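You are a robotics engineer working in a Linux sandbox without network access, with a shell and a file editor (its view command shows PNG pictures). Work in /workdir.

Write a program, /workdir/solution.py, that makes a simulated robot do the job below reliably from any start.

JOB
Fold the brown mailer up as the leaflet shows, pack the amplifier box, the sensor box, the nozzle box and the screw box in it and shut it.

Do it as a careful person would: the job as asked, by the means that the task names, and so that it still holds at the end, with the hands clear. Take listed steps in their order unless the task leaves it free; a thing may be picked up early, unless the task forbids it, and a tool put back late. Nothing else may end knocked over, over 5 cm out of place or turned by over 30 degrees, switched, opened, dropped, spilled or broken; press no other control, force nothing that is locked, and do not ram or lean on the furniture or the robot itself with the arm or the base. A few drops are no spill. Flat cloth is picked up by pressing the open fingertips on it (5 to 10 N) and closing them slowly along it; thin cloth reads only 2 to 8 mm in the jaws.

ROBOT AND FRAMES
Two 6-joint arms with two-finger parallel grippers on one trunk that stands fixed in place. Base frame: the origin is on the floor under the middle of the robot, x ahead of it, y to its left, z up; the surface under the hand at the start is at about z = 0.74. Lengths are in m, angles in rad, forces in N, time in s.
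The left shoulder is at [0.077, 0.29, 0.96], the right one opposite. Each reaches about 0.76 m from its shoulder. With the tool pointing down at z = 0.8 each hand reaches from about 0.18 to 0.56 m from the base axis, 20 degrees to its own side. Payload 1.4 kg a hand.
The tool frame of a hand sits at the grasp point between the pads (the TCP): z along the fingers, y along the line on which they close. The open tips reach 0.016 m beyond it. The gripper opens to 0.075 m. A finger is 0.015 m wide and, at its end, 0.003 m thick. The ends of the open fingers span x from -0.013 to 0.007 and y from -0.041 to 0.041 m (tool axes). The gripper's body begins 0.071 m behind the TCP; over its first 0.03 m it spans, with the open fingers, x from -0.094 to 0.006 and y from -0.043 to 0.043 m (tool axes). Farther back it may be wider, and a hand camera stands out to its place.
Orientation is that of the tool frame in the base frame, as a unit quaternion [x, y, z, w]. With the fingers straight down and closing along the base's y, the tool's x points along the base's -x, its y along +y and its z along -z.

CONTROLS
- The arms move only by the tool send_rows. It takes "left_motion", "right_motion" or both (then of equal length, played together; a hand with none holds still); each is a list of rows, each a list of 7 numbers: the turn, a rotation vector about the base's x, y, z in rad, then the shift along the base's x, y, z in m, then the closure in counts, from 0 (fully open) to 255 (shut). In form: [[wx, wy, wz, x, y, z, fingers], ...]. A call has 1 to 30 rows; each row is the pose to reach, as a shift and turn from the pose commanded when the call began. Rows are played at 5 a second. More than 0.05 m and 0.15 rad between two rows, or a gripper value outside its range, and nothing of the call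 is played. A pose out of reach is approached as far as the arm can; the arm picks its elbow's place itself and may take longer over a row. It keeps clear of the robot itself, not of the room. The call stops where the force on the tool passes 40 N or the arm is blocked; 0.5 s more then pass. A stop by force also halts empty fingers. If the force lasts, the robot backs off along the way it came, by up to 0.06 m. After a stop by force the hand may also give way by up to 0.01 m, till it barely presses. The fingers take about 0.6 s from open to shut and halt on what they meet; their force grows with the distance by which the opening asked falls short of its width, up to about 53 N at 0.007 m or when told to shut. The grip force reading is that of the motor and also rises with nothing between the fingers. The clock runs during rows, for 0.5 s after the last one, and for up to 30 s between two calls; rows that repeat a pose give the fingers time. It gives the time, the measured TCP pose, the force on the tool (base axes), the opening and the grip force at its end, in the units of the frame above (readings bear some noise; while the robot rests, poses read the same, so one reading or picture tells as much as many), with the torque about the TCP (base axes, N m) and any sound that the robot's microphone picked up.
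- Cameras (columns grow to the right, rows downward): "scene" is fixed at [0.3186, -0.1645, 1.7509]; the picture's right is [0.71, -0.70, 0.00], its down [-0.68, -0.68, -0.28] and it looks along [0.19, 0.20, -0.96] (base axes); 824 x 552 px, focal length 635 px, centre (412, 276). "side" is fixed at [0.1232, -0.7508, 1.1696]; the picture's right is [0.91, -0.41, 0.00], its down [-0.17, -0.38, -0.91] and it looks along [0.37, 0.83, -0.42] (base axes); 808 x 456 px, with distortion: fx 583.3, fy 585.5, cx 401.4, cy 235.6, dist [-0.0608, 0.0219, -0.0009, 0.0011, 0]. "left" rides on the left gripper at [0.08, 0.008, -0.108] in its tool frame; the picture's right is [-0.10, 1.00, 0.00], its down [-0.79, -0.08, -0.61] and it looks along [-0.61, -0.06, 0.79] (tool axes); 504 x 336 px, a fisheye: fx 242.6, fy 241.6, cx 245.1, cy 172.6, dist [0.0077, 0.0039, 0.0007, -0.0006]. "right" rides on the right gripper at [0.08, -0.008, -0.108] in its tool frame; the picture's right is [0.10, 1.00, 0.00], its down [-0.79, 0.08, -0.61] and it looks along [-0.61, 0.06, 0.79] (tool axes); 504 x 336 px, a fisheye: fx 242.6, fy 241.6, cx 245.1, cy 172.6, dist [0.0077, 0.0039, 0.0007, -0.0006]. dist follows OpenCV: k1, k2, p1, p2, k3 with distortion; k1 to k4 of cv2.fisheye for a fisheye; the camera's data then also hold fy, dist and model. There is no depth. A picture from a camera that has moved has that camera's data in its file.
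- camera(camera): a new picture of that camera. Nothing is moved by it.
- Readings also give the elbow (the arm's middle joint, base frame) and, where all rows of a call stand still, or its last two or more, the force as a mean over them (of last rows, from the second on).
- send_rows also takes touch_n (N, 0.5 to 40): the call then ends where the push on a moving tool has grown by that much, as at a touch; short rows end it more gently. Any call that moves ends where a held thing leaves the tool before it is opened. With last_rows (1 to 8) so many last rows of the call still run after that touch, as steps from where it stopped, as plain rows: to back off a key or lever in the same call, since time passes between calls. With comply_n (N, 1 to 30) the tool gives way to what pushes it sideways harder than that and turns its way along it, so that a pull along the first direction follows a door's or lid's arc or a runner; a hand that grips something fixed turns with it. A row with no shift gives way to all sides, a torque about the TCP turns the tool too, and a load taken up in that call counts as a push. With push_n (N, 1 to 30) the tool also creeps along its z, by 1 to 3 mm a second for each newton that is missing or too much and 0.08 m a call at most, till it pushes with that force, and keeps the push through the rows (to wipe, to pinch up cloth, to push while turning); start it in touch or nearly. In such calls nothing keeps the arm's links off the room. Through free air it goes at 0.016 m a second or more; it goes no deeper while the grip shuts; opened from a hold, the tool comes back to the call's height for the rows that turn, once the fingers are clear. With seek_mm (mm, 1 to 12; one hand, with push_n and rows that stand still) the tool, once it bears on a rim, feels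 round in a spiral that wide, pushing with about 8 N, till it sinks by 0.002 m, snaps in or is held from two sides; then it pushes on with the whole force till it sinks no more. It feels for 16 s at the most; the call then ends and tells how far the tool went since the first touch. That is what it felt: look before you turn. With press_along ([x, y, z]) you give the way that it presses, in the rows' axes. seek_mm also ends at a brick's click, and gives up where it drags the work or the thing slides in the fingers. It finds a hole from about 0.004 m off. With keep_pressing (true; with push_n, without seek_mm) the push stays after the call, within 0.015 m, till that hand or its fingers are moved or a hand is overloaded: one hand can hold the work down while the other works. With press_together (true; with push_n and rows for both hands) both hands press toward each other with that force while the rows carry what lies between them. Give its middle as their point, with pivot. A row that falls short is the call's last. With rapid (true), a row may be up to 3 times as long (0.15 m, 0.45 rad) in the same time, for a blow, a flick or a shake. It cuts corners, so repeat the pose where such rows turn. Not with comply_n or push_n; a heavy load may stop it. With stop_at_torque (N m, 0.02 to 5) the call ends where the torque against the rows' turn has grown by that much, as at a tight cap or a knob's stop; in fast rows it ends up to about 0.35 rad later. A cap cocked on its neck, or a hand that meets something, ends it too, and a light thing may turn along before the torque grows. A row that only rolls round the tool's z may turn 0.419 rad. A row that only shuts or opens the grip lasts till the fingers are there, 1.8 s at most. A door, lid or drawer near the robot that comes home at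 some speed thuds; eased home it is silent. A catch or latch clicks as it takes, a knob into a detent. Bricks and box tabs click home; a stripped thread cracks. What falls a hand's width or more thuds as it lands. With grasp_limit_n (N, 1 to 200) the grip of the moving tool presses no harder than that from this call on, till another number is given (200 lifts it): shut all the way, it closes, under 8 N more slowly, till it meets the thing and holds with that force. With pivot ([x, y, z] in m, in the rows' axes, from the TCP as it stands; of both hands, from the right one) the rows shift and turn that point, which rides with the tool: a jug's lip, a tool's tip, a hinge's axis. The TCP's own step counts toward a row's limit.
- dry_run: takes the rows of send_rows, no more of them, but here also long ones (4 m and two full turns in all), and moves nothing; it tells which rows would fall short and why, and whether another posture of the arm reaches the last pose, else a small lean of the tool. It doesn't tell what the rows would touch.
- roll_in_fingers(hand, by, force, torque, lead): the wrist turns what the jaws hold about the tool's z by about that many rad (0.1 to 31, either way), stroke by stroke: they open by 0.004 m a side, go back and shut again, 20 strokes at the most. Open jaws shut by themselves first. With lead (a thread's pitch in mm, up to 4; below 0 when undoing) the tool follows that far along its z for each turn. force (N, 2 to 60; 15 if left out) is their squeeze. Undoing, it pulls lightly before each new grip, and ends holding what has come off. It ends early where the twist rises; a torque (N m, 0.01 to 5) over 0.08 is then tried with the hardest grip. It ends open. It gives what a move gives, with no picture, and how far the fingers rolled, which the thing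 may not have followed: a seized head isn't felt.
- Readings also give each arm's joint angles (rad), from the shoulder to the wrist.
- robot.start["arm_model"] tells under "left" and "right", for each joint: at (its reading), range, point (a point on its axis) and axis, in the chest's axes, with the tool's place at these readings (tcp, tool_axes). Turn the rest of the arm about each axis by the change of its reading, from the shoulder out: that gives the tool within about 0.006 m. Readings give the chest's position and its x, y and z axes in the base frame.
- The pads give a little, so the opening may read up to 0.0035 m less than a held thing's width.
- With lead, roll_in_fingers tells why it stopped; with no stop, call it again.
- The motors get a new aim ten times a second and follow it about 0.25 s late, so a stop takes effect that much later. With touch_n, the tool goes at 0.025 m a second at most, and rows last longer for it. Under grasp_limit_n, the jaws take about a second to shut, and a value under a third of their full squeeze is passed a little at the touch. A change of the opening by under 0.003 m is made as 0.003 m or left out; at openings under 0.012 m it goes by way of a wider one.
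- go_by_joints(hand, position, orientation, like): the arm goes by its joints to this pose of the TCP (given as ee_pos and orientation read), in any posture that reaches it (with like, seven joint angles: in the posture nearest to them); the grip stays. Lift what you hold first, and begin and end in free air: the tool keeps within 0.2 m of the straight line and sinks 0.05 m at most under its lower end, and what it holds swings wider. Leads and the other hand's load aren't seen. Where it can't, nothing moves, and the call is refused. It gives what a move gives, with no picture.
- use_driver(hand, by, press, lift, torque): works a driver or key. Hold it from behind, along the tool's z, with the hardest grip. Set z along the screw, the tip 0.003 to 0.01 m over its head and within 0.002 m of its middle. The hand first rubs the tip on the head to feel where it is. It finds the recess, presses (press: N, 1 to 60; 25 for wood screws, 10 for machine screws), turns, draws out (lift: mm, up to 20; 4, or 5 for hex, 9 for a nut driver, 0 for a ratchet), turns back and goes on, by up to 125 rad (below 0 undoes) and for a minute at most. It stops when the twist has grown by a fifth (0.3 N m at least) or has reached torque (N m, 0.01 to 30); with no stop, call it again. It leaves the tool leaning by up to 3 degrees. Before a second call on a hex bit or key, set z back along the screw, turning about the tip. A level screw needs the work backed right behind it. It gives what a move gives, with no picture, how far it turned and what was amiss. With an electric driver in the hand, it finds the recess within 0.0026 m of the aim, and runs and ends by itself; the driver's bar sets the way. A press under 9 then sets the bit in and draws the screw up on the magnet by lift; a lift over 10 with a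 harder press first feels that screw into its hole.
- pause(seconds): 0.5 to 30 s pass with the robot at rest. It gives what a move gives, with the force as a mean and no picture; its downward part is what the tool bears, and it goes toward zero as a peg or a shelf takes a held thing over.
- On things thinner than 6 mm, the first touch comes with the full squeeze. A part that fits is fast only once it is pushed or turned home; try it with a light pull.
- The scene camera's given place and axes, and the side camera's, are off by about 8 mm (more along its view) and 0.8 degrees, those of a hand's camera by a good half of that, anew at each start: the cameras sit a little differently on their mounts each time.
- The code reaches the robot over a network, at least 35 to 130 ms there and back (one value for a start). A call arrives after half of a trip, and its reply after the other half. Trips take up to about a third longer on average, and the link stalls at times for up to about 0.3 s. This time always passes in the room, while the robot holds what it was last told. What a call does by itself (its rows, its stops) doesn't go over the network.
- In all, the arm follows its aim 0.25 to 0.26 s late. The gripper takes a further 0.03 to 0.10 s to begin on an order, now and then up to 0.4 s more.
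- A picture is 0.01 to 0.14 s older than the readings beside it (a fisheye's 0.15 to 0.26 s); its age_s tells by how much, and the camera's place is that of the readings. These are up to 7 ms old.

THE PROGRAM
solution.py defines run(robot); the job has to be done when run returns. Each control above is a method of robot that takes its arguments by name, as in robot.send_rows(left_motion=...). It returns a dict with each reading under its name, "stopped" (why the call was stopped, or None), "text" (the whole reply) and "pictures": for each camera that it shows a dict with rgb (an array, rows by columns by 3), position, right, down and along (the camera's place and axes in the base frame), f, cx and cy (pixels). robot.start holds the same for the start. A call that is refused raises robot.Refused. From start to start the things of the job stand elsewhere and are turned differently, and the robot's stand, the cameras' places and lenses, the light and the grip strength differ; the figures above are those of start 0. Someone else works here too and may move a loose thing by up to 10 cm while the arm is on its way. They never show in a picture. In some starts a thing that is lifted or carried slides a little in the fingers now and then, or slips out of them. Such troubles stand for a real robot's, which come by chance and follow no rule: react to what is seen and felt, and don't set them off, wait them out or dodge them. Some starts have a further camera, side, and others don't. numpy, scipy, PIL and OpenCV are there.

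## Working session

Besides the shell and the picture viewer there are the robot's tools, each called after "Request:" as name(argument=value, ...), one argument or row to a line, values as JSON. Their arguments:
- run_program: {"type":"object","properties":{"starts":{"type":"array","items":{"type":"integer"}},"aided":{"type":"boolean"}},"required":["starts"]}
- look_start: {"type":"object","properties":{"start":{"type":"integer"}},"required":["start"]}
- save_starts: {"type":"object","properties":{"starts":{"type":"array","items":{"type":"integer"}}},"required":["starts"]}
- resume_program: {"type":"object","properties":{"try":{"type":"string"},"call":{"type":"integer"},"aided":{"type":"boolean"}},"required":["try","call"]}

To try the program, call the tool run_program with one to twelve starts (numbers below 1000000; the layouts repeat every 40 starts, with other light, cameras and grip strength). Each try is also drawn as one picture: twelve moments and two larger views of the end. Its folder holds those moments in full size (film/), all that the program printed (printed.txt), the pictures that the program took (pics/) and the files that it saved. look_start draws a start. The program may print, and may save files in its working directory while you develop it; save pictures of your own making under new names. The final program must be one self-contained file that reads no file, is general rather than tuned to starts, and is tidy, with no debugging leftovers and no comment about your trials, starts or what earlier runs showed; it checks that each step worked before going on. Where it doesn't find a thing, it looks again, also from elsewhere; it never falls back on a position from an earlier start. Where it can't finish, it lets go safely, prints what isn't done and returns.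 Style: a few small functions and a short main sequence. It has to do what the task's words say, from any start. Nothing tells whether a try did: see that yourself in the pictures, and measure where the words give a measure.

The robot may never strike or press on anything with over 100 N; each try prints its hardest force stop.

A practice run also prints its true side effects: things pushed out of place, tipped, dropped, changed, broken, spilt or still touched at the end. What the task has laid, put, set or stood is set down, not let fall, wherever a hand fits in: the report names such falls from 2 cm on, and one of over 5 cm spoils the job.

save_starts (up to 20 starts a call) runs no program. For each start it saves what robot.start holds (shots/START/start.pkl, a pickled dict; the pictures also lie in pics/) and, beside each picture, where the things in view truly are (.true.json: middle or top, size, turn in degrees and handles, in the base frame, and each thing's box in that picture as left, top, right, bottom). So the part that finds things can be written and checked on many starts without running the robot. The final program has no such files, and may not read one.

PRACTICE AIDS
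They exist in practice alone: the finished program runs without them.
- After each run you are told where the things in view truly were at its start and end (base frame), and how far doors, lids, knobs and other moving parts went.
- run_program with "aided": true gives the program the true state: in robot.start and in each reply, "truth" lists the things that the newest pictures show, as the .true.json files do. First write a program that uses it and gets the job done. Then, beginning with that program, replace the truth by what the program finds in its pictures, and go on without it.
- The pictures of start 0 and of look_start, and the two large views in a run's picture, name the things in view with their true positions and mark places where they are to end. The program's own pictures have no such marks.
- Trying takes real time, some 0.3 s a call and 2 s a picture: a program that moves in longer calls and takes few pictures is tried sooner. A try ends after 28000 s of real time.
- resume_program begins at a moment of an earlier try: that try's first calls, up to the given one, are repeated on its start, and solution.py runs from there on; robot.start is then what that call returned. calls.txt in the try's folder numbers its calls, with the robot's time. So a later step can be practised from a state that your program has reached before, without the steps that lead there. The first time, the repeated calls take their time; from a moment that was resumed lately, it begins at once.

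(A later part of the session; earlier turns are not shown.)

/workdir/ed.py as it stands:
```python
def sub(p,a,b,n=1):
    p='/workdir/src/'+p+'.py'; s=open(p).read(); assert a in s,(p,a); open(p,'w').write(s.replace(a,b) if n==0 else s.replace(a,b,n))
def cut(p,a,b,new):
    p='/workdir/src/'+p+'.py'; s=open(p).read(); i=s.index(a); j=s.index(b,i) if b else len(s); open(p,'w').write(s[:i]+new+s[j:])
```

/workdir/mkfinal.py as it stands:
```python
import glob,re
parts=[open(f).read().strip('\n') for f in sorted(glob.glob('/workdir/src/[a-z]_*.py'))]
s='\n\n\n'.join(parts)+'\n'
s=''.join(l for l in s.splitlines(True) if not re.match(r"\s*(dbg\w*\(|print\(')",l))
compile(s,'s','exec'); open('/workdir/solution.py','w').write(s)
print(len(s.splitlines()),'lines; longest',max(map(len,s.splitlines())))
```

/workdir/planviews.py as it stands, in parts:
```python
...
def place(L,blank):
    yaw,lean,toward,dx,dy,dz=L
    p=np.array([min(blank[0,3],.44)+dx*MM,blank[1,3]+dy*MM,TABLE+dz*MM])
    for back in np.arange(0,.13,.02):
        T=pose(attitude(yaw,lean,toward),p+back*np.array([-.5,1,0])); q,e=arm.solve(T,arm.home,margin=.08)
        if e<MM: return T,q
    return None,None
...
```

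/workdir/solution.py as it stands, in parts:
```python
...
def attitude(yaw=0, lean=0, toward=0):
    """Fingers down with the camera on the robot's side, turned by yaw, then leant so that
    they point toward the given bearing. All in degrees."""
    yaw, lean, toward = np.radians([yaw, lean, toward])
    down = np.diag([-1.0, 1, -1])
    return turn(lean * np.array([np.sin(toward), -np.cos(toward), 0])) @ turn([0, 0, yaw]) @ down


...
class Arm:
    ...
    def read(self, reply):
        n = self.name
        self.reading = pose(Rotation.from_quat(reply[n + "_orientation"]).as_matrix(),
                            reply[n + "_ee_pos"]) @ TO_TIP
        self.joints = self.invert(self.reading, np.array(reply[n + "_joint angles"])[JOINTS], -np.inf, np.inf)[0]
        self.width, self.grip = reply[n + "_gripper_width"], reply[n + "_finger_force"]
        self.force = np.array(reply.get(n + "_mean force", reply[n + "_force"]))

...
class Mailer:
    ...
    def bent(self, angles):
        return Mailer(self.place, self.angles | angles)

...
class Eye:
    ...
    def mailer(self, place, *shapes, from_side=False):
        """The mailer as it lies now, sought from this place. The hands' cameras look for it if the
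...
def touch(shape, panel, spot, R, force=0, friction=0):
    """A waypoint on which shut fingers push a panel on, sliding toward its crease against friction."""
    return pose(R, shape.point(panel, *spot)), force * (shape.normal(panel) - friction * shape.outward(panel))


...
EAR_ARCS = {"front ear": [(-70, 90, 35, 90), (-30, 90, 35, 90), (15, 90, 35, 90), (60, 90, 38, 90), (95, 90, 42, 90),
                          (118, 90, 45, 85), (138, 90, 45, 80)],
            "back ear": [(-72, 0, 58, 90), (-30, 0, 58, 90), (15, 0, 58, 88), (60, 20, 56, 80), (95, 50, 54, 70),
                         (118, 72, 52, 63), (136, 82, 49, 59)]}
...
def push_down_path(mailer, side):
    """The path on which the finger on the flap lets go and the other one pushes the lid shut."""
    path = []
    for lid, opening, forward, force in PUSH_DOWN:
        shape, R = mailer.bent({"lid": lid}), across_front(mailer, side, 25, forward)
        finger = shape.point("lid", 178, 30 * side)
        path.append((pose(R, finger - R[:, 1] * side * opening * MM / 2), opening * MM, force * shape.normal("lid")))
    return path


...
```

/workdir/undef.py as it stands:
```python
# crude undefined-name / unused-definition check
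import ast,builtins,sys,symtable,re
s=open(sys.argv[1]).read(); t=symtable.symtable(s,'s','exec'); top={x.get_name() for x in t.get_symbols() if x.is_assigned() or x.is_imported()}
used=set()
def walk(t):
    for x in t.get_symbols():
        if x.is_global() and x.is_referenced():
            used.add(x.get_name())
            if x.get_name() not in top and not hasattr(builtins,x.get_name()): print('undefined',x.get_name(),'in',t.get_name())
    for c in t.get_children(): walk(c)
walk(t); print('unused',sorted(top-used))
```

```bash
cd /workdir && awk 'length>120 {print FILENAME": "FNR}' src/[a-z]_*.py; grep -n "def fold_ear" -A48 src/h_sides.py
```

```text
src/h_sides.py: 37
30:def fold_ear(hands, mailer, arm, name):
31-    """Come in behind an ear and push it round. The farther off the mailer lies, the more the fingers
32-    point away from the robot at a back ear, so that the arm is never stretched."""
33-    side, ear = arm.side, (name, arm.side)
34-    end = 1 if name == "back ear" else -1
35-    slant = np.interp(mailer.place[0, 3], [0.38, 0.47], [3, 26]) * (end > 0)
36-    path = [touch(mailer.bent({ear: angle}), ear, (74 * end, 129 * side),
37-                  mailer.place[:3, :3] @ attitude(-yaw * side, lean, -min(toward, 90 - slant) * side), 2 * (angle > -50))
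38-            for angle, yaw, lean, toward in EAR_ARCS[name]]
39-    first, last = shifted(path[0][0], along(mailer.place, 14 * end + 0.35 * slant, 4 * side, 0) * MM), path[3][0]
40-    outside = shifted(aside(mailer, first, side, 210, 110), along(mailer.place, -0.04 * (end > 0), 0, 0))
41-    hands.move({arm: [(outside, SHUT), aside(mailer, first, side, 170, 40), first]}, speed=0.15)
42-    hands.move({arm: path}, speed=0.08)
43-    hands.pause(15)
44-    hands.move({arm: [(path[-2][0], SLACK), path[-3][0], last]}, speed=0.06)
45-    hands.move({arm: [aside(mailer, last, side, 150, 45), aside(mailer, last, side, 200, 110)]}, speed=0.15)
46-
47-
48:def fold_ears(hands, mailer, arm):
49-    mailer, holder = Mailer(mailer.place, {"front": 82, "back": 82}), hands.other(arm)
50-    hold_floor(hands, mailer, holder, 0.071)
51-    for name in EAR_ARCS:
52-        fold_ear(hands, mailer, arm, name)
53-    leave(hands, holder)
54-
55-
56-def right_walls(hands, mailer, arm):
57-    """Push the front and the back wall up till their ears stand on the floor."""
58-    side = arm.side
59-    for wall, end, yaw, lean in (("front", -1, 90, 40), ("back", 1, 0, 68)):
60-        R = mailer.place[:3, :3] @ attitude(-yaw * side, lean, -90 * side)
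61-        ready, near, home = (touch(mailer.bent({wall: angle}), wall, (90 * end, 76 * side), R, force)
62-                             for angle, force in ((45, 0), (75, 0), (94, 4)))
63-        first = shifted(ready[0], along(mailer.place, 0.005 * end, 0, 0.008))
64-        outside, beside = aside(mailer, first, side, 200, 110), aside(mailer, first, side, 140, 50)
65-        hands.move({arm: [(outside, SHUT), beside, first]}, speed=0.15)
66-        hands.move({arm: [near, home, home[0], (first, SLACK)]}, speed=0.05)
67-        hands.move({arm: [beside, outside]}, speed=0.15)
68-
69-
70-def rolled(mailer, side, outer, bend):
71-    return mailer.bent({("outer", side): outer, ("top", side): bend / 2, ("inner", side): bend / 2})
72-
73-
74-def lift_side(hands, mailer, arm):
75-    """Carry the side flap's edge up twice, so that it stays raised."""
76-    side = arm.side
77-    for top, squeeze, presses in ((38, 9.5, (4, 6, 9)), (46, 9, (3,))):
78-        shapes = [rolled(mailer, side, a - min(0.3 * a, 8), 2 * min(0.3 * a, 8))
79-                  for a in (0, 4, 9, 15, 22, 30, 38, 46) if a <= top]
80-        edge_lift(hands, arm, astride(mailer, side, 9, 16), shapes, ("inner", side), (-8, side * 214.5),
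81-                  mailer.point("floor", -8, side * 93, 1.5), squeeze, 0.045, presses=presses)
82-
83-
84-# The three creases' angles, how far from the last one the upper fingertip pushes, the opening,
85-# the hand's lean inward and forward, and the push.
86-HOOK = [(2, 0, 0, 66, 0, 52, 5, 0), (2, 0, 0, 40, 0, 54, 5, 0), (6, 0, 0, 18, 0, 56, 8, 0),
87-        (20, 3, 6, 18, 0, 58, 10, 2), (40, 5, 10, 18, 10, 58, 14, 2.5), (65, 5, 10, 18, 35, 58, 18, 3),
88-        (88, 8, 10, 18, 45, 58, 22, 4)]
89-TUCK = [(90, 25, 12, 18, 45, 56, 24, 8), (90, 50, 12, 18, 45, 48, 26, 8.5), (90, 75, 12, 18, 45, 35, 26, 9),
90-        (90, 95, 15, 19, 45, 22, 26, 9.5), (90, 92, 45, 24, 42, 8, 30, 5.5)]
91-
92-
93-def side_path(mailer, side, rows):
94-    path, inner = [], ("inner", side)
95-    for *angles, reach, opening, lean, forward, force in rows:
96-        shape = mailer.bent(dict(zip((("outer", side), ("top", side), inner), angles)))
```

```bash
cd /workdir && python3 - <<'E'
from ed import *
sub('h_sides','''    path = [touch(mailer.bent({ear: angle}), ear, (74 * end, 129 * side),
                  mailer.place[:3, :3] @ attitude(-yaw * side, lean, -min(toward, 90 - slant) * side), 2 * (angle > -50))
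            for angle, yaw, lean, toward in EAR_ARCS[name]]
''','''    path = []
    for angle, yaw, lean, toward in EAR_ARCS[name]:
        R = mailer.place[:3, :3] @ attitude(-yaw * side, lean, -min(toward, 90 - slant) * side)
        path.append(touch(mailer.bent({ear: angle}), ear, (74 * end, 129 * side), R, 2 * (angle > -50)))
''')
E
python3 mkfinal.py; python3 undef.py solution.py; awk 'length>120 {print FILENAME": "FNR}' solution.py; wc solution.py; python3 -c "import ast;ast.parse(open('solution.py').read())"; cp solution.py final_v2.py; diff final_v1.py final_v2.py | head -80
```

```text
1922 lines; longest 120
unused ['LABEL_DOWN', 'run']
 1922 11842 90347 solution.py
1316a1317,1318
>     """Come in behind an ear and push it round. The farther off the mailer lies, the more the fingers
>     point away from the robot at a back ear, so that the arm is never stretched."""
1319,1324c1321,1328
<     path = [touch(mailer.bent({ear: angle}), ear, (74 * end, 129 * side),
<                   mailer.place[:3, :3] @ attitude(-yaw * side, lean, -toward * side), 2 * (angle > -50))
<             for angle, yaw, lean, toward in EAR_ARCS[name]]
<     first, last = shifted(path[0][0], along(mailer.place, 0.014 * end, 0.004 * side, 0)), path[3][0]
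<     way_in = [(aside(mailer, first, side, 210, 110), SHUT), aside(mailer, first, side, 170, 40), first]
<     hands.move({arm: way_in}, speed=0.15)
---
>     slant = np.interp(mailer.place[0, 3], [0.38, 0.47], [3, 26]) * (end > 0)
>     path = []
>     for angle, yaw, lean, toward in EAR_ARCS[name]:
>         R = mailer.place[:3, :3] @ attitude(-yaw * side, lean, -min(toward, 90 - slant) * side)
>         path.append(touch(mailer.bent({ear: angle}), ear, (74 * end, 129 * side), R, 2 * (angle > -50)))
>     first, last = shifted(path[0][0], along(mailer.place, 14 * end + 0.35 * slant, 4 * side, 0) * MM), path[3][0]
>     outside = shifted(aside(mailer, first, side, 210, 110), along(mailer.place, -0.04 * (end > 0), 0, 0))
>     hands.move({arm: [(outside, SHUT), aside(mailer, first, side, 170, 40), first]}, speed=0.15)
1476c1480
<     return [(turned_by, lean) for lean in (28, 10, 45, 56) for turned_by in turns]
---
>     return [(turned_by, lean) for lean in (28, 10, 45, 56, -8, -22) for turned_by in turns]
```

Request:
run_program(
  starts=[72,75,78,133,155,110,111,113,114,116,117,119],
)

```text
start 72: the program ran to its end; ended at 1273 s after 453 calls; force stops 1, the hardest at 40 N; side effects: none; picture: runs/122_start72/film.png
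truly, at the start (base frame, m): brown mailer middle [0.409, -0.005, 0.741], turned 126.0 degrees; amplifier box middle [0.283, 0.273, 0.749], turned -177.0 degrees; brown mailer inside top [0.406, -0.007, 0.743], turned 126.0 degrees; sensor box middle [0.315, 0.36, 0.749], turned -170.0 degrees; nozzle box middle [0.355, -0.352, 0.749], turned 52.0 degrees; screw box middle [0.475, -0.334, 0.749], turned 78.0 degrees; brown mailer right outer wall middle [0.338, 0.094, 0.741], turned to -0.0 degrees (shut 90.0, open 0.0); brown mailer right wall top middle [0.319, 0.121, 0.741], turned to 0.0 degrees (shut 90.0, open 0.0); brown mailer right inner wall middle [0.3, 0.146, 0.741], turned to 0.0 degrees (shut 90.0, open 0.0); brown mailer right back ear middle [0.277, 0.039, 0.741], turned to 0.0 degrees (shut 90.0, open 0.0); brown mailer right front ear middle [0.409, 0.135, 0.741], turned to -0.0 degrees (shut 90.0, open 0.0); brown mailer back wall middle [0.342, -0.054, 0.741], turned to -0.0 degrees (shut 90.0, open 0.0); brown mailer right lid wing middle [0.215, -0.018, 0.741], turned to 0.0 degrees (shut 90.0, open 0.0); brown mailer front wall middle [0.476, 0.043, 0.741], turned to 0.0 degrees (shut 90.0, open 0.0); brown mailer lid middle [0.276, -0.101, 0.741], turned to -0.0 degrees (shut 90.0, open 0.0); brown mailer left back ear middle [0.41, -0.145, 0.741], turned to 0.0 degrees (shut 90.0, open 0.0)
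truly, at the end (base frame, m): brown mailer middle [0.403, -0.001, 0.741], turned -86.0 degrees; amplifier box middle [0.403, 0.051, 0.752], turned -178.0 degrees; brown mailer inside top [0.407, -0.001, 0.743], turned -86.0 degrees; sensor box middle [0.431, 0.003, 0.752], turned 89.0 degrees; nozzle box middle [0.411, -0.052, 0.752], turned 5.0 degrees; screw box middle [0.383, -0.006, 0.752], turned 93.0 degrees; spare lead coupler middle [0.188, 0.798, 0.807], turned 0.0 degrees; spare lead coupler middle [0.128, 0.816, 0.807], turned 0.0 degrees; blue t-shirt middle [0.428, -0.652, 0.73], its own corners (two of the hem, then the upper outer ends) [[0.505, -0.468, 0.722], [0.577, -0.543, 0.722], [0.404, -0.652, 0.733], [0.458, -0.668, 0.729]], the middle of its top edge [0.634, -0.765, 0.732], 29% lying open
truly, parts that move: brown mailer right outer wall turns from 90 (shut) to 0 (open) degrees: -0 at the start, -0 to 90.1 on the way, 89.5 at the end; brown mailer right wall top turns from 90 (shut) to 0 (open) degrees: 0 at the start, 0 to 97.6 on the way, 89.5 at the end; brown mailer right inner wall turns from 90 (shut) to 0 (open) degrees: 0 at the start, 0 to 110.1 on the way, 89.8 at the end; brown mailer right back ear turns from 90 (shut) to 0 (open) degrees: 0 at the start, -78 to 144.4 on the way, 89.5 at the end; brown mailer right front ear turns from 90 (shut) to 0 (open) degrees: -0 at the start, -76.5 to 150.2 on the way, 89.5 at the end; brown mailer back wall turns from 90 (shut) to 0 (open) degrees: -0 at the start, -0 to 162.2 on the way, 91.2 at the end; brown mailer right lid wing turns from 90 (shut) to 0 (open) degrees: 0 at the start, 0 to 172 on the way, 93.6 at the end; brown mailer front wall turns from 90 (shut) to 0 (open) degrees: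 0 at the start, 0 to 162.1 on the way, 89.2 at the end
A step did not go through: stopped in row 6 (left hand): the force on the tool passed its limit at 40 N (the readings are from after the stop); the commanded pose is now the measured one.
The mailer is folded, packed and shut.

start 75: the program ran to its end; ended at 1240 s after 451 calls; force stops 0; side effects: none; picture: runs/122_start75/film.png
truly, at the start (base frame, m): brown mailer middle [0.477, -0.044, 0.741], turned -55.0 degrees; amplifier box middle [0.531, 0.319, 0.749], turned 134.0 degrees; brown mailer inside top [0.48, -0.042, 0.743], turned -55.0 degrees; sensor box middle [0.405, 0.25, 0.749], turned 14.0 degrees; nozzle box middle [0.615, -0.382, 0.749], turned -170.0 degrees; screw box middle [0.487, -0.252, 0.749], turned -152.0 degrees; brown mailer left inner wall middle [0.371, 0.109, 0.741], turned to 0.0 degrees (shut 90.0, open 0.0); brown mailer left wall top middle [0.389, 0.083, 0.741], turned to 0.0 degrees (shut 90.0, open 0.0); brown mailer front wall middle [0.409, -0.092, 0.741], turned to 0.0 degrees (shut 90.0, open 0.0); brown mailer left outer wall middle [0.407, 0.056, 0.741], turned to -0.0 degrees (shut 90.0, open 0.0); brown mailer left front ear middle [0.345, 0.002, 0.741], turned to -0.0 degrees (shut 90.0, open 0.0); brown mailer right front ear middle [0.475, -0.184, 0.741], turned to -0.0 degrees (shut 90.0, open 0.0); brown mailer left back ear middle [0.479, 0.095, 0.741], turned to 0.0 degrees (shut 90.0, open 0.0); brown mailer right outer wall middle [0.547, -0.145, 0.741], turned to -0.0 degrees (shut 90.0, open 0.0); brown mailer right wall top middle [0.565, -0.172, 0.741], turned to 0.0 degrees (shut 90.0, open 0.0); brown mailer left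 lid wing middle [0.554, 0.134, 0.741], turned to 0.0 degrees (shut 90.0, open 0.0)
truly, at the end (base frame, m): brown mailer middle [0.438, -0.004, 0.741], turned -89.0 degrees; amplifier box middle [0.444, 0.046, 0.752], turned 177.0 degrees; brown mailer inside top [0.442, -0.004, 0.743], turned -89.0 degrees; sensor box middle [0.467, -0.008, 0.752], turned 91.0 degrees; nozzle box middle [0.44, -0.056, 0.752], turned -178.0 degrees; screw box middle [0.423, -0.008, 0.752], turned -90.0 degrees; spare lead coupler middle [0.338, 0.798, 0.807], turned 0.0 degrees
truly, parts that move: brown mailer left inner wall turns from 90 (shut) to 0 (open) degrees: 0 at the start, 0 to 110.6 on the way, 92.7 at the end; brown mailer left wall top turns from 90 (shut) to 0 (open) degrees: 0 at the start, 0 to 98 on the way, 86.6 at the end; brown mailer front wall turns from 90 (shut) to 0 (open) degrees: 0 at the start, 0 to 162.6 on the way, 89.2 at the end; brown mailer left outer wall turns from 90 (shut) to 0 (open) degrees: -0 at the start, -0.2 to 90 on the way, 89.5 at the end; brown mailer left front ear turns from 90 (shut) to 0 (open) degrees: -0 at the start, -78.2 to 154.1 on the way, 89.5 at the end; brown mailer right front ear turns from 90 (shut) to 0 (open) degrees: -0 at the start, -78.2 to 155.3 on the way, 89.5 at the end; brown mailer left back ear turns from 90 (shut) to 0 (open) degrees: 0 at the start, -78.3 to 148.4 on the way, 89.5 at the end; brown mailer right outer wall turns from 90 (shut) to 0 (open) degrees: -0 at the start, -0 to 90.4 on the way, 89.5 at the end
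A step did not go through: the box has been moved.
The mailer is folded, packed and shut.

start 78: the program ran to its end; ended at 1208 s after 413 calls; force stops 0; side effects: none; picture: runs/122_start78/film.png
truly, at the start (base frame, m): brown mailer middle [0.485, -0.1, 0.741], turned -68.0 degrees; amplifier box middle [0.521, 0.146, 0.749], turned -26.0 degrees; brown mailer inside top [0.489, -0.099, 0.743], turned -68.0 degrees; sensor box middle [0.675, 0.127, 0.749], turned 12.0 degrees; nozzle box middle [0.426, -0.332, 0.749], turned 70.0 degrees; screw box middle [0.439, -0.417, 0.749], turned 70.0 degrees; brown mailer right front ear middle [0.452, -0.236, 0.741], turned to -0.0 degrees (shut 90.0, open 0.0); brown mailer front wall middle [0.409, -0.131, 0.741], turned to 0.0 degrees (shut 90.0, open 0.0); brown mailer right outer wall middle [0.531, -0.214, 0.741], turned to -0.0 degrees (shut 90.0, open 0.0); brown mailer right wall top middle [0.543, -0.244, 0.741], turned to 0.0 degrees (shut 90.0, open 0.0); brown mailer right inner wall middle [0.555, -0.273, 0.741], turned to 0.0 degrees (shut 90.0, open 0.0); brown mailer right back ear middle [0.604, -0.175, 0.741], turned to 0.0 degrees (shut 90.0, open 0.0); brown mailer left front ear middle [0.367, -0.025, 0.741], turned to -0.0 degrees (shut 90.0, open 0.0); spare lead coupler middle [0.338, 0.748, 0.807], turned 0.0 degrees; brown mailer back wall middle [0.563, -0.069, 0.741], turned to -0.0 degrees (shut 90.0, open 0.0); spare lead coupler middle [0.278, 0.766, 0.807], turned 0.0 degrees
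truly, at the end (base frame, m): brown mailer middle [0.455, -0.011, 0.741], turned -88.0 degrees; amplifier box middle [0.461, 0.041, 0.752], turned -2.0 degrees; brown mailer inside top [0.459, -0.01, 0.743], turned -88.0 degrees; sensor box middle [0.483, -0.008, 0.752], turned 86.0 degrees; nozzle box middle [0.458, -0.064, 0.752], turned 5.0 degrees; screw box middle [0.439, -0.017, 0.752], turned 92.0 degrees; spare lead plug middle [0.153, 0.766, 0.816], turned 0.0 degrees; spare lead coupler middle [0.278, 0.766, 0.807], turned 0.0 degrees; spare lead coupler middle [0.338, 0.748, 0.807], turned 0.0 degrees
truly, parts that move: brown mailer right front ear turns from 90 (shut) to 0 (open) degrees: -0 at the start, -77.8 to 154.4 on the way, 89.5 at the end; brown mailer front wall turns from 90 (shut) to 0 (open) degrees: 0 at the start, 0 to 162.5 on the way, 89.3 at the end; brown mailer right outer wall turns from 90 (shut) to 0 (open) degrees: -0 at the start, -0 to 90 on the way, 89.5 at the end; brown mailer right wall top turns from 90 (shut) to 0 (open) degrees: 0 at the start, -0.1 to 97.3 on the way, 89.6 at the end; brown mailer right inner wall turns from 90 (shut) to 0 (open) degrees: 0 at the start, 0 to 110.5 on the way, 89.6 at the end; brown mailer right back ear turns from 90 (shut) to 0 (open) degrees: 0 at the start, -78.8 to 142 on the way, 89.5 at the end; brown mailer left front ear turns from 90 (shut) to 0 (open) degrees: -0 at the start, -77.8 to 154.1 on the way, 89.5 at the end; brown mailer back wall turns from 90 (shut) to 0 (open) degrees: -0 at the start, -0 to 162.6 on the way, 91.1 at the end
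The mailer is folded, packed and shut.

start 133: the program ran to its end; ended at 1312 s after 468 calls; force stops 0; side effects: none; picture: runs/122_start133/film.png
truly, at the start (base frame, m): brown mailer middle [0.453, -0.054, 0.741], turned -83.0 degrees; amplifier box middle [0.538, 0.188, 0.749], turned 83.0 degrees; brown mailer inside top [0.457, -0.053, 0.743], turned -83.0 degrees; sensor box middle [0.455, 0.23, 0.749], turned 162.0 degrees; nozzle box middle [0.435, -0.347, 0.749], turned 56.0 degrees; screw box middle [0.725, -0.354, 0.749], turned -34.0 degrees; brown mailer right front ear middle [0.386, -0.176, 0.741], turned to -0.0 degrees (shut 90.0, open 0.0); brown mailer front wall middle [0.371, -0.063, 0.741], turned to 0.0 degrees (shut 90.0, open 0.0); brown mailer right outer wall middle [0.468, -0.175, 0.741], turned to -0.0 degrees (shut 90.0, open 0.0); brown mailer right wall top middle [0.472, -0.208, 0.741], turned to 0.0 degrees (shut 90.0, open 0.0); brown mailer right inner wall middle [0.475, -0.239, 0.741], turned to 0.0 degrees (shut 90.0, open 0.0); brown mailer right back ear middle [0.548, -0.157, 0.741], turned to 0.0 degrees (shut 90.0, open 0.0); brown mailer back wall middle [0.536, -0.044, 0.741], turned to -0.0 degrees (shut 90.0, open 0.0); brown mailer left front ear middle [0.359, 0.05, 0.741], turned to -0.0 degrees (shut 90.0, open 0.0); brown mailer left outer wall middle [0.439, 0.068, 0.741], turned to -0.0 degrees (shut 90.0, open 0.0); brown mailer right lid wing middle [0.629, -0.137, 0.741], turned to 0.0 degrees (shut 90.0, open 0.0)
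truly, at the end (base frame, m): brown mailer middle [0.464, -0.006, 0.741], turned -89.0 degrees; amplifier box middle [0.463, 0.047, 0.752], turned 0.0 degrees; brown mailer inside top [0.468, -0.006, 0.743], turned -89.0 degrees; sensor box middle [0.493, -0.007, 0.752], turned -89.0 degrees; nozzle box middle [0.467, -0.059, 0.752], turned 5.0 degrees; screw box middle [0.445, -0.011, 0.752], turned 92.0 degrees; spare lead plug middle [0.113, 0.748, 0.816], turned 0.0 degrees; spare lead plug middle [0.153, 0.766, 0.816], turned 0.0 degrees; spare lead coupler middle [0.278, 0.766, 0.807], turned 0.0 degrees; spare lead coupler middle [0.338, 0.748, 0.807], turned 0.0 degrees
truly, parts that move: brown mailer right front ear turns from 90 (shut) to 0 (open) degrees: -0 at the start, -77.4 to 152.6 on the way, 89.5 at the end; brown mailer front wall turns from 90 (shut) to 0 (open) degrees: 0 at the start, 0 to 162.4 on the way, 89.4 at the end; brown mailer right outer wall turns from 90 (shut) to 0 (open) degrees: -0 at the start, -0 to 90.3 on the way, 89.5 at the end; brown mailer right wall top turns from 90 (shut) to 0 (open) degrees: 0 at the start, 0 to 87.2 on the way, 86.2 at the end; brown mailer right inner wall turns from 90 (shut) to 0 (open) degrees: 0 at the start, -0.1 to 112.5 on the way, 93.1 at the end; brown mailer right back ear turns from 90 (shut) to 0 (open) degrees: 0 at the start, -78.8 to 145.3 on the way, 89.5 at the end; brown mailer back wall turns from 90 (shut) to 0 (open) degrees: -0 at the start, -0 to 162.5 on the way, 91.1 at the end; brown mailer left front ear turns from 90 (shut) to 0 (open) degrees: -0 at the start, -77.4 to 159.2 on the way, 89.5 at the end
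A step did not go through: the box has been moved.
The mailer is folded, packed and shut.

start 155: the program ran to its end; ended at 1244 s after 439 calls; force stops 0; side effects: none; picture: runs/122_start155/film.png
truly, at the start (base frame, m): brown mailer middle [0.477, -0.044, 0.741], turned -55.0 degrees; amplifier box middle [0.531, 0.319, 0.749], turned 134.0 degrees; brown mailer inside top [0.48, -0.042, 0.743], turned -55.0 degrees; sensor box middle [0.405, 0.25, 0.749], turned 14.0 degrees; nozzle box middle [0.615, -0.382, 0.749], turned -170.0 degrees; screw box middle [0.487, -0.252, 0.749], turned -152.0 degrees; brown mailer left inner wall middle [0.371, 0.109, 0.741], turned to 0.0 degrees (shut 90.0, open 0.0); brown mailer front wall middle [0.409, -0.092, 0.741], turned to 0.0 degrees (shut 90.0, open 0.0); brown mailer left wall top middle [0.389, 0.083, 0.741], turned to 0.0 degrees (shut 90.0, open 0.0); brown mailer right front ear middle [0.475, -0.184, 0.741], turned to -0.0 degrees (shut 90.0, open 0.0); brown mailer left outer wall middle [0.407, 0.056, 0.741], turned to -0.0 degrees (shut 90.0, open 0.0); brown mailer left front ear middle [0.345, 0.002, 0.741], turned to -0.0 degrees (shut 90.0, open 0.0); brown mailer left back ear middle [0.479, 0.095, 0.741], turned to 0.0 degrees (shut 90.0, open 0.0); brown mailer right outer wall middle [0.547, -0.145, 0.741], turned to -0.0 degrees (shut 90.0, open 0.0); brown mailer right wall top middle [0.565, -0.172, 0.741], turned to 0.0 degrees (shut 90.0, open 0.0); brown mailer right inner wall middle [0.584, -0.198, 0.741], turned to 0.0 degrees (shut 90.0, open 0.0)
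truly, at the end (base frame, m): brown mailer middle [0.434, -0.01, 0.741], turned -87.0 degrees; amplifier box middle [0.438, 0.042, 0.752], turned -179.0 degrees; brown mailer inside top [0.438, -0.01, 0.743], turned -87.0 degrees; sensor box middle [0.462, -0.013, 0.752], turned 91.0 degrees; nozzle box middle [0.439, -0.065, 0.752], turned -175.0 degrees; screw box middle [0.416, -0.017, 0.752], turned -89.0 degrees
truly, parts that move: brown mailer left inner wall turns from 90 (shut) to 0 (open) degrees: 0 at the start, 0 to 109.3 on the way, 89.8 at the end; brown mailer front wall turns from 90 (shut) to 0 (open) degrees: 0 at the start, 0 to 162.6 on the way, 89.2 at the end; brown mailer left wall top turns from 90 (shut) to 0 (open) degrees: 0 at the start, 0 to 97.9 on the way, 89.5 at the end; brown mailer right front ear turns from 90 (shut) to 0 (open) degrees: -0 at the start, -78.2 to 153.6 on the way, 89.5 at the end; brown mailer left outer wall turns from 90 (shut) to 0 (open) degrees: -0 at the start, -0.3 to 90.4 on the way, 89.5 at the end; brown mailer left front ear turns from 90 (shut) to 0 (open) degrees: -0 at the start, -78.2 to 154.3 on the way, 89.5 at the end; brown mailer left back ear turns from 90 (shut) to 0 (open) degrees: 0 at the start, -78.3 to 148.6 on the way, 89.5 at the end; brown mailer right outer wall turns from 90 (shut) to 0 (open) degrees: -0 at the start, -0 to 90 on the way, 89.5 at the end
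A step did not go through: the wing was not between the fingers.
The mailer is folded, packed and shut.

start 110: the program ran to its end; ended at 1222 s after 428 calls; force stops 0; side effects: none; picture: runs/122_start110/film.png
truly, at the start (base frame, m): brown mailer middle [0.448, 0.085, 0.741], turned 87.0 degrees; amplifier box middle [0.433, 0.381, 0.749], turned -177.0 degrees; brown mailer inside top [0.444, 0.085, 0.743], turned 87.0 degrees; sensor box middle [0.602, 0.37, 0.749], turned 97.0 degrees; nozzle box middle [0.431, -0.211, 0.749], turned 128.0 degrees; screw box middle [0.353, -0.168, 0.749], turned -7.0 degrees; brown mailer left back ear middle [0.361, -0.024, 0.741], turned to 0.0 degrees (shut 90.0, open 0.0); brown mailer left lid wing middle [0.278, -0.01, 0.741], turned to 0.0 degrees (shut 90.0, open 0.0); brown mailer left wall top middle [0.44, -0.07, 0.741], turned to 0.0 degrees (shut 90.0, open 0.0); brown mailer left inner wall middle [0.438, -0.101, 0.741], turned to 0.0 degrees (shut 90.0, open 0.0); brown mailer left outer wall middle [0.442, -0.037, 0.741], turned to -0.0 degrees (shut 90.0, open 0.0); brown mailer back wall middle [0.365, 0.089, 0.741], turned to -0.0 degrees (shut 90.0, open 0.0); brown mailer lid middle [0.283, 0.093, 0.741], turned to -0.0 degrees (shut 90.0, open 0.0); brown mailer left front ear middle [0.524, -0.032, 0.741], turned to -0.0 degrees (shut 90.0, open 0.0); brown mailer tuck flap middle [0.206, 0.097, 0.741], turned to -0.0 degrees (shut 90.0, open 0.0); brown mailer front wall middle [0.53, 0.081, 0.741], turned to 0.0 degrees (shut 90.0, open 0.0)
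truly, at the end (base frame, m): brown mailer middle [0.409, -0.009, 0.741], turned -85.0 degrees; amplifier box middle [0.41, 0.044, 0.752], turned -177.0 degrees; brown mailer inside top [0.413, -0.009, 0.743], turned -85.0 degrees; sensor box middle [0.436, -0.011, 0.752], turned 94.0 degrees; nozzle box middle [0.414, -0.064, 0.752], turned -173.0 degrees; screw box middle [0.395, -0.016, 0.752], turned -86.0 degrees; blue t-shirt middle [0.478, -0.552, 0.73], its own corners (two of the hem, then the upper outer ends) [[0.555, -0.368, 0.722], [0.627, -0.443, 0.722], [0.454, -0.552, 0.733], [0.508, -0.568, 0.729]], the middle of its top edge [0.684, -0.665, 0.732], 29% lying open; spare lead coupler middle [0.238, 0.898, 0.807], turned 0.0 degrees; spare lead coupler middle [0.178, 0.916, 0.807], turned 0.0 degrees
truly, parts that move: brown mailer left back ear turns from 90 (shut) to 0 (open) degrees: 0 at the start, -78.8 to 149.4 on the way, 89.5 at the end; brown mailer left lid wing turns from 90 (shut) to 0 (open) degrees: 0 at the start, 0 to 172 on the way, 93.2 at the end; brown mailer left wall top turns from 90 (shut) to 0 (open) degrees: 0 at the start, -0.1 to 97.9 on the way, 89.3 at the end; brown mailer left inner wall turns from 90 (shut) to 0 (open) degrees: 0 at the start, 0 to 111.1 on the way, 90 at the end; brown mailer left outer wall turns from 90 (shut) to 0 (open) degrees: -0 at the start, -0 to 90.4 on the way, 89.5 at the end; brown mailer back wall turns from 90 (shut) to 0 (open) degrees: -0 at the start, -0 to 162.6 on the way, 91.2 at the end; brown mailer lid turns from 90 (shut) to 0 (open) degrees: -0 at the start, -49.9 to 91.4 on the way, 91.3 at the end; brown mailer left front ear turns from 90 (shut) to 0 (open) degrees: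 -0 at the start, -77.8 to 156.3 on the way, 89.5 at the end
The mailer is folded, packed and shut.

start 111: the program ran to its end; ended at 1266 s after 439 calls; force stops 0; side effects: none; picture: runs/122_start111/film.png
truly, at the start (base frame, m): brown mailer middle [0.392, -0.014, 0.741], turned -74.0 degrees; amplifier box middle [0.332, 0.285, 0.749], turned 121.0 degrees; brown mailer inside top [0.396, -0.013, 0.743], turned -74.0 degrees; sensor box middle [0.454, 0.202, 0.749], turned 10.0 degrees; nozzle box middle [0.315, -0.385, 0.749], turned -141.0 degrees; screw box middle [0.39, -0.303, 0.749], turned -172.0 degrees; brown mailer left outer wall middle [0.358, 0.103, 0.741], turned to -0.0 degrees (shut 90.0, open 0.0); brown mailer left wall top middle [0.349, 0.134, 0.741], turned to 0.0 degrees (shut 90.0, open 0.0); brown mailer left front ear middle [0.282, 0.072, 0.741], turned to -0.0 degrees (shut 90.0, open 0.0); brown mailer left inner wall middle [0.34, 0.165, 0.741], turned to 0.0 degrees (shut 90.0, open 0.0); brown mailer left back ear middle [0.439, 0.117, 0.741], turned to 0.0 degrees (shut 90.0, open 0.0); brown mailer front wall middle [0.313, -0.037, 0.741], turned to 0.0 degrees (shut 90.0, open 0.0); brown mailer back wall middle [0.472, 0.009, 0.741], turned to -0.0 degrees (shut 90.0, open 0.0); brown mailer right front ear middle [0.345, -0.146, 0.741], turned to -0.0 degrees (shut 90.0, open 0.0); brown mailer left lid wing middle [0.522, 0.13, 0.741], turned to 0.0 degrees (shut 90.0, open 0.0); brown mailer right outer wall middle [0.426, -0.132, 0.741], turned to -0.0 degrees (shut 90.0, open 0.0)
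truly, at the end (base frame, m): brown mailer middle [0.4, -0.011, 0.741], turned -87.0 degrees; amplifier box middle [0.401, 0.045, 0.752], turned -179.0 degrees; brown mailer inside top [0.404, -0.011, 0.743], turned -87.0 degrees; sensor box middle [0.427, -0.006, 0.752], turned 90.0 degrees; nozzle box middle [0.405, -0.065, 0.752], turned -175.0 degrees; screw box middle [0.383, -0.018, 0.752], turned 91.0 degrees; spare lead coupler middle [0.238, 0.748, 0.807], turned 0.0 degrees; spare lead coupler middle [0.178, 0.766, 0.807], turned 0.0 degrees; spare lead plug middle [0.053, 0.766, 0.816], turned 0.0 degrees
truly, parts that move: brown mailer left outer wall turns from 90 (shut) to 0 (open) degrees: -0 at the start, -0 to 90 on the way, 89.5 at the end; brown mailer left wall top turns from 90 (shut) to 0 (open) degrees: 0 at the start, -0.1 to 98.2 on the way, 89.8 at the end; brown mailer left front ear turns from 90 (shut) to 0 (open) degrees: -0 at the start, -76.7 to 153 on the way, 89.5 at the end; brown mailer left inner wall turns from 90 (shut) to 0 (open) degrees: 0 at the start, -0.1 to 110.3 on the way, 89.5 at the end; brown mailer left back ear turns from 90 (shut) to 0 (open) degrees: 0 at the start, -78.6 to 145.4 on the way, 89.5 at the end; brown mailer front wall turns from 90 (shut) to 0 (open) degrees: 0 at the start, 0 to 162.2 on the way, 89.3 at the end; brown mailer back wall turns from 90 (shut) to 0 (open) degrees: -0 at the start, -0 to 162.5 on the way, 91.1 at the end; brown mailer right front ear turns from 90 (shut) to 0 (open) degrees: -0 at the start, -76.7 to 151.4 on the way, 89.5 at the end
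The mailer is folded, packed and shut.

start 113: the program ran to its end; ended at 1363 s after 461 calls; force stops 0; side effects: none; picture: runs/122_start113/film.png
truly, at the start (base frame, m): brown mailer middle [0.415, -0.062, 0.741], turned -20.0 degrees; amplifier box middle [0.405, 0.27, 0.749], turned 86.0 degrees; brown mailer inside top [0.416, -0.059, 0.743], turned -20.0 degrees; sensor box middle [0.309, 0.18, 0.749], turned 95.0 degrees; nozzle box middle [0.389, -0.32, 0.749], turned 125.0 degrees; screw box middle [0.507, -0.258, 0.749], turned -127.0 degrees; brown mailer front wall middle [0.386, -0.14, 0.741], turned to 0.0 degrees (shut 90.0, open 0.0); brown mailer left front ear middle [0.28, -0.1, 0.741], turned to -0.0 degrees (shut 90.0, open 0.0); brown mailer left lid wing middle [0.374, 0.128, 0.741], turned to 0.0 degrees (shut 90.0, open 0.0); brown mailer right front ear middle [0.493, -0.178, 0.741], turned to -0.0 degrees (shut 90.0, open 0.0); brown mailer left back ear middle [0.336, 0.053, 0.741], turned to 0.0 degrees (shut 90.0, open 0.0); brown mailer left outer wall middle [0.299, -0.02, 0.741], turned to -0.0 degrees (shut 90.0, open 0.0); brown mailer left wall top middle [0.269, -0.009, 0.741], turned to -0.0 degrees (shut 90.0, open 0.0); brown mailer left inner wall middle [0.239, 0.002, 0.741], turned to -0.0 degrees (shut 90.0, open 0.0); brown mailer right outer wall middle [0.53, -0.104, 0.741], turned to -0.0 degrees (shut 90.0, open 0.0); brown mailer lid middle [0.471, 0.092, 0.741], turned to -0.0 degrees (shut 90.0, open 0.0)
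truly, at the end (base frame, m): brown mailer middle [0.407, -0.005, 0.741], turned -86.0 degrees; amplifier box middle [0.408, 0.052, 0.752], turned 0.0 degrees; brown mailer inside top [0.411, -0.004, 0.743], turned -86.0 degrees; sensor box middle [0.434, 0.002, 0.752], turned -92.0 degrees; nozzle box middle [0.413, -0.057, 0.752], turned -174.0 degrees; screw box middle [0.385, -0.009, 0.752], turned -87.0 degrees; spare lead coupler middle [0.178, 0.866, 0.807], turned 0.0 degrees; spare lead plug middle [0.053, 0.866, 0.816], turned 0.0 degrees; blue t-shirt middle [0.478, -0.602, 0.73], its own corners (two of the hem, then the upper outer ends) [[0.555, -0.418, 0.722], [0.627, -0.493, 0.722], [0.454, -0.602, 0.733], [0.508, -0.618, 0.729]], the middle of its top edge [0.684, -0.715, 0.732], 29% lying open
truly, parts that move: brown mailer front wall turns from 90 (shut) to 0 (open) degrees: 0 at the start, 0 to 162.3 on the way, 89.3 at the end; brown mailer left front ear turns from 90 (shut) to 0 (open) degrees: -0 at the start, -77.2 to 151.1 on the way, 89.5 at the end; brown mailer left lid wing turns from 90 (shut) to 0 (open) degrees: 0 at the start, 0 to 172 on the way, 93.2 at the end; brown mailer right front ear turns from 90 (shut) to 0 (open) degrees: -0 at the start, -77.2 to 157.3 on the way, 89.5 at the end; brown mailer left back ear turns from 90 (shut) to 0 (open) degrees: 0 at the start, -78.5 to 148.2 on the way, 89.5 at the end; brown mailer left outer wall turns from 90 (shut) to 0 (open) degrees: -0 at the start, -0 to 89.8 on the way, 89.5 at the end; brown mailer left wall top turns from 90 (shut) to 0 (open) degrees: -0 at the start, -0.1 to 98.3 on the way, 89.8 at the end; brown mailer left inner wall turns from 90 (shut) to 0 (open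) degrees: -0 at the start, -0 to 106.8 on the way, 89.5 at the end
A step did not go through: the inner wall does not go in.
A step did not go through: the wing was not between the fingers.
The mailer is folded, packed and shut.

start 114: the program ran to its end; ended at 1229 s after 417 calls; force stops 0; side effects: none; picture: runs/122_start114/film.png
truly, at the start (base frame, m): brown mailer middle [0.462, -0.076, 0.741], turned -81.0 degrees; amplifier box middle [0.38, 0.283, 0.749], turned -18.0 degrees; brown mailer inside top [0.466, -0.076, 0.743], turned -81.0 degrees; sensor box middle [0.621, 0.258, 0.749], turned -64.0 degrees; nozzle box middle [0.643, -0.342, 0.749], turned 35.0 degrees; screw box middle [0.666, -0.217, 0.749], turned -16.0 degrees; brown mailer left front ear middle [0.363, 0.023, 0.741], turned to -0.0 degrees (shut 90.0, open 0.0); brown mailer left inner wall middle [0.432, 0.108, 0.741], turned to 0.0 degrees (shut 90.0, open 0.0); brown mailer left wall top middle [0.437, 0.076, 0.741], turned to 0.0 degrees (shut 90.0, open 0.0); brown mailer left outer wall middle [0.443, 0.045, 0.741], turned to -0.0 degrees (shut 90.0, open 0.0); brown mailer right front ear middle [0.4, -0.202, 0.741], turned to -0.0 degrees (shut 90.0, open 0.0); brown mailer front wall middle [0.381, -0.09, 0.741], turned to 0.0 degrees (shut 90.0, open 0.0); brown mailer left back ear middle [0.525, 0.049, 0.741], turned to 0.0 degrees (shut 90.0, open 0.0); brown mailer right outer wall middle [0.482, -0.197, 0.741], turned to -0.0 degrees (shut 90.0, open 0.0); brown mailer right wall top middle [0.487, -0.229, 0.741], turned to 0.0 degrees (shut 90.0, open 0.0); brown mailer right inner wall middle [0.492, -0.261, 0.741], turned to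 0.0 degrees (shut 90.0, open 0.0)
truly, at the end (base frame, m): brown mailer middle [0.418, -0.009, 0.741], turned -86.0 degrees; amplifier box middle [0.421, 0.046, 0.752], turned -1.0 degrees; brown mailer inside top [0.422, -0.009, 0.743], turned -86.0 degrees; sensor box middle [0.446, -0.005, 0.752], turned -90.0 degrees; nozzle box middle [0.423, -0.061, 0.752], turned 6.0 degrees; screw box middle [0.398, -0.016, 0.752], turned -86.0 degrees
truly, parts that move: brown mailer left front ear turns from 90 (shut) to 0 (open) degrees: -0 at the start, -77.7 to 155.5 on the way, 89.5 at the end; brown mailer left inner wall turns from 90 (shut) to 0 (open) degrees: 0 at the start, 0 to 110.2 on the way, 94.1 at the end; brown mailer left wall top turns from 90 (shut) to 0 (open) degrees: 0 at the start, 0 to 98.1 on the way, 85.2 at the end; brown mailer left outer wall turns from 90 (shut) to 0 (open) degrees: -0 at the start, -0 to 90 on the way, 89.5 at the end; brown mailer right front ear turns from 90 (shut) to 0 (open) degrees: -0 at the start, -77.7 to 151.5 on the way, 89.5 at the end; brown mailer front wall turns from 90 (shut) to 0 (open) degrees: 0 at the start, 0 to 162.5 on the way, 89.2 at the end; brown mailer left back ear turns from 90 (shut) to 0 (open) degrees: 0 at the start, -78.6 to 146.6 on the way, 89.5 at the end; brown mailer right outer wall turns from 90 (shut) to 0 (open) degrees: -0 at the start, -0 to 90.4 on the way, 89.5 at the end
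The mailer is folded, packed and shut.

start 116: the program ran to its end; ended at 1322 s after 447 calls; force stops 0; side effects: none; picture: runs/122_start116/film.png
truly, at the start (base frame, m): brown mailer middle [0.325, -0.026, 0.741], turned -92.0 degrees; amplifier box middle [0.547, 0.291, 0.749], turned 171.0 degrees; brown mailer inside top [0.329, -0.026, 0.743], turned -92.0 degrees; sensor box middle [0.397, 0.28, 0.749], turned -36.0 degrees; nozzle box middle [0.483, -0.259, 0.749], turned -179.0 degrees; screw box middle [0.262, -0.297, 0.749], turned 68.0 degrees; brown mailer right outer wall middle [0.32, -0.149, 0.741], turned to -0.0 degrees (shut 90.0, open 0.0); brown mailer right wall top middle [0.319, -0.181, 0.741], turned to 0.0 degrees (shut 90.0, open 0.0); brown mailer right front ear middle [0.239, -0.136, 0.741], turned to -0.0 degrees (shut 90.0, open 0.0); brown mailer right inner wall middle [0.317, -0.213, 0.741], turned to 0.0 degrees (shut 90.0, open 0.0); brown mailer right back ear middle [0.402, -0.143, 0.741], turned to 0.0 degrees (shut 90.0, open 0.0); brown mailer front wall middle [0.242, -0.023, 0.741], turned to 0.0 degrees (shut 90.0, open 0.0); brown mailer back wall middle [0.408, -0.03, 0.741], turned to -0.0 degrees (shut 90.0, open 0.0); brown mailer right lid wing middle [0.486, -0.136, 0.741], turned to 0.0 degrees (shut 90.0, open 0.0); brown mailer lid middle [0.489, -0.033, 0.741], turned to -0.0 degrees (shut 90.0, open 0.0); brown mailer left front ear middle [0.248, 0.091, 0.741], turned to -0.0 degrees (shut 90.0, open 0.0)
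truly, at the end (base frame, m): brown mailer middle [0.396, -0.009, 0.741], turned -86.0 degrees; amplifier box middle [0.397, 0.046, 0.752], turned -178.0 degrees; brown mailer inside top [0.4, -0.009, 0.743], turned -86.0 degrees; sensor box middle [0.424, -0.002, 0.752], turned -94.0 degrees; nozzle box middle [0.402, -0.061, 0.752], turned -174.0 degrees; screw box middle [0.374, -0.015, 0.752], turned -87.0 degrees; spare lead coupler middle [0.128, 0.816, 0.807], turned 0.0 degrees; spare lead plug middle [0.003, 0.816, 0.816], turned 0.0 degrees; spare lead plug middle [-0.037, 0.798, 0.816], turned 0.0 degrees; blue t-shirt middle [0.428, -0.652, 0.73], its own corners (two of the hem, then the upper outer ends) [[0.505, -0.468, 0.722], [0.577, -0.543, 0.722], [0.404, -0.652, 0.733], [0.458, -0.668, 0.729]], the middle of its top edge [0.634, -0.765, 0.732], 29% lying open
truly, parts that move: brown mailer right outer wall turns from 90 (shut) to 0 (open) degrees: -0 at the start, -0 to 90.3 on the way, 89.5 at the end; brown mailer right wall top turns from 90 (shut) to 0 (open) degrees: 0 at the start, -0.1 to 91.6 on the way, 89.2 at the end; brown mailer right front ear turns from 90 (shut) to 0 (open) degrees: -0 at the start, -77.7 to 152.3 on the way, 89.5 at the end; brown mailer right inner wall turns from 90 (shut) to 0 (open) degrees: 0 at the start, 0 to 110.5 on the way, 90 at the end; brown mailer right back ear turns from 90 (shut) to 0 (open) degrees: 0 at the start, -78.7 to 144.4 on the way, 89.5 at the end; brown mailer front wall turns from 90 (shut) to 0 (open) degrees: 0 at the start, 0 to 162.5 on the way, 89.2 at the end; brown mailer back wall turns from 90 (shut) to 0 (open) degrees: -0 at the start, -0.1 to 162.5 on the way, 91.2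 at the end; brown mailer right lid wing turns from 90 (shut) to 0 (open) degrees: 0 at the start, 0 to 172 on the way, 93.5 at the end
A step did not go through: the box has been moved.
The mailer is folded, packed and shut.

start 117: the program ran to its end; ended at 1228 s after 432 calls; force stops 1, the hardest at 40 N; side effects: none; picture: runs/122_start117/film.png
truly, at the start (base frame, m): brown mailer middle [0.342, 0.077, 0.741], turned -70.0 degrees; amplifier box middle [0.409, 0.291, 0.749], turned -175.0 degrees; brown mailer inside top [0.346, 0.079, 0.743], turned -70.0 degrees; sensor box middle [0.602, 0.361, 0.749], turned 115.0 degrees; nozzle box middle [0.277, -0.231, 0.749], turned 78.0 degrees; screw box middle [0.61, -0.2, 0.749], turned 46.0 degrees; brown mailer left wall top middle [0.29, 0.223, 0.741], turned to 0.0 degrees (shut 90.0, open 0.0); brown mailer left outer wall middle [0.301, 0.193, 0.741], turned to -0.0 degrees (shut 90.0, open 0.0); brown mailer left inner wall middle [0.279, 0.253, 0.741], turned to 0.0 degrees (shut 90.0, open 0.0); brown mailer left back ear middle [0.38, 0.212, 0.741], turned to 0.0 degrees (shut 90.0, open 0.0); brown mailer right front ear middle [0.303, -0.057, 0.741], turned to -0.0 degrees (shut 90.0, open 0.0); brown mailer left front ear middle [0.227, 0.157, 0.741], turned to -0.0 degrees (shut 90.0, open 0.0); brown mailer left lid wing middle [0.463, 0.23, 0.741], turned to 0.0 degrees (shut 90.0, open 0.0); brown mailer front wall middle [0.264, 0.049, 0.741], turned to 0.0 degrees (shut 90.0, open 0.0); brown mailer back wall middle [0.42, 0.105, 0.741], turned to -0.0 degrees (shut 90.0, open 0.0); brown mailer right outer wall middle [0.383, -0.038, 0.741], turned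 to -0.0 degrees (shut 90.0, open 0.0)
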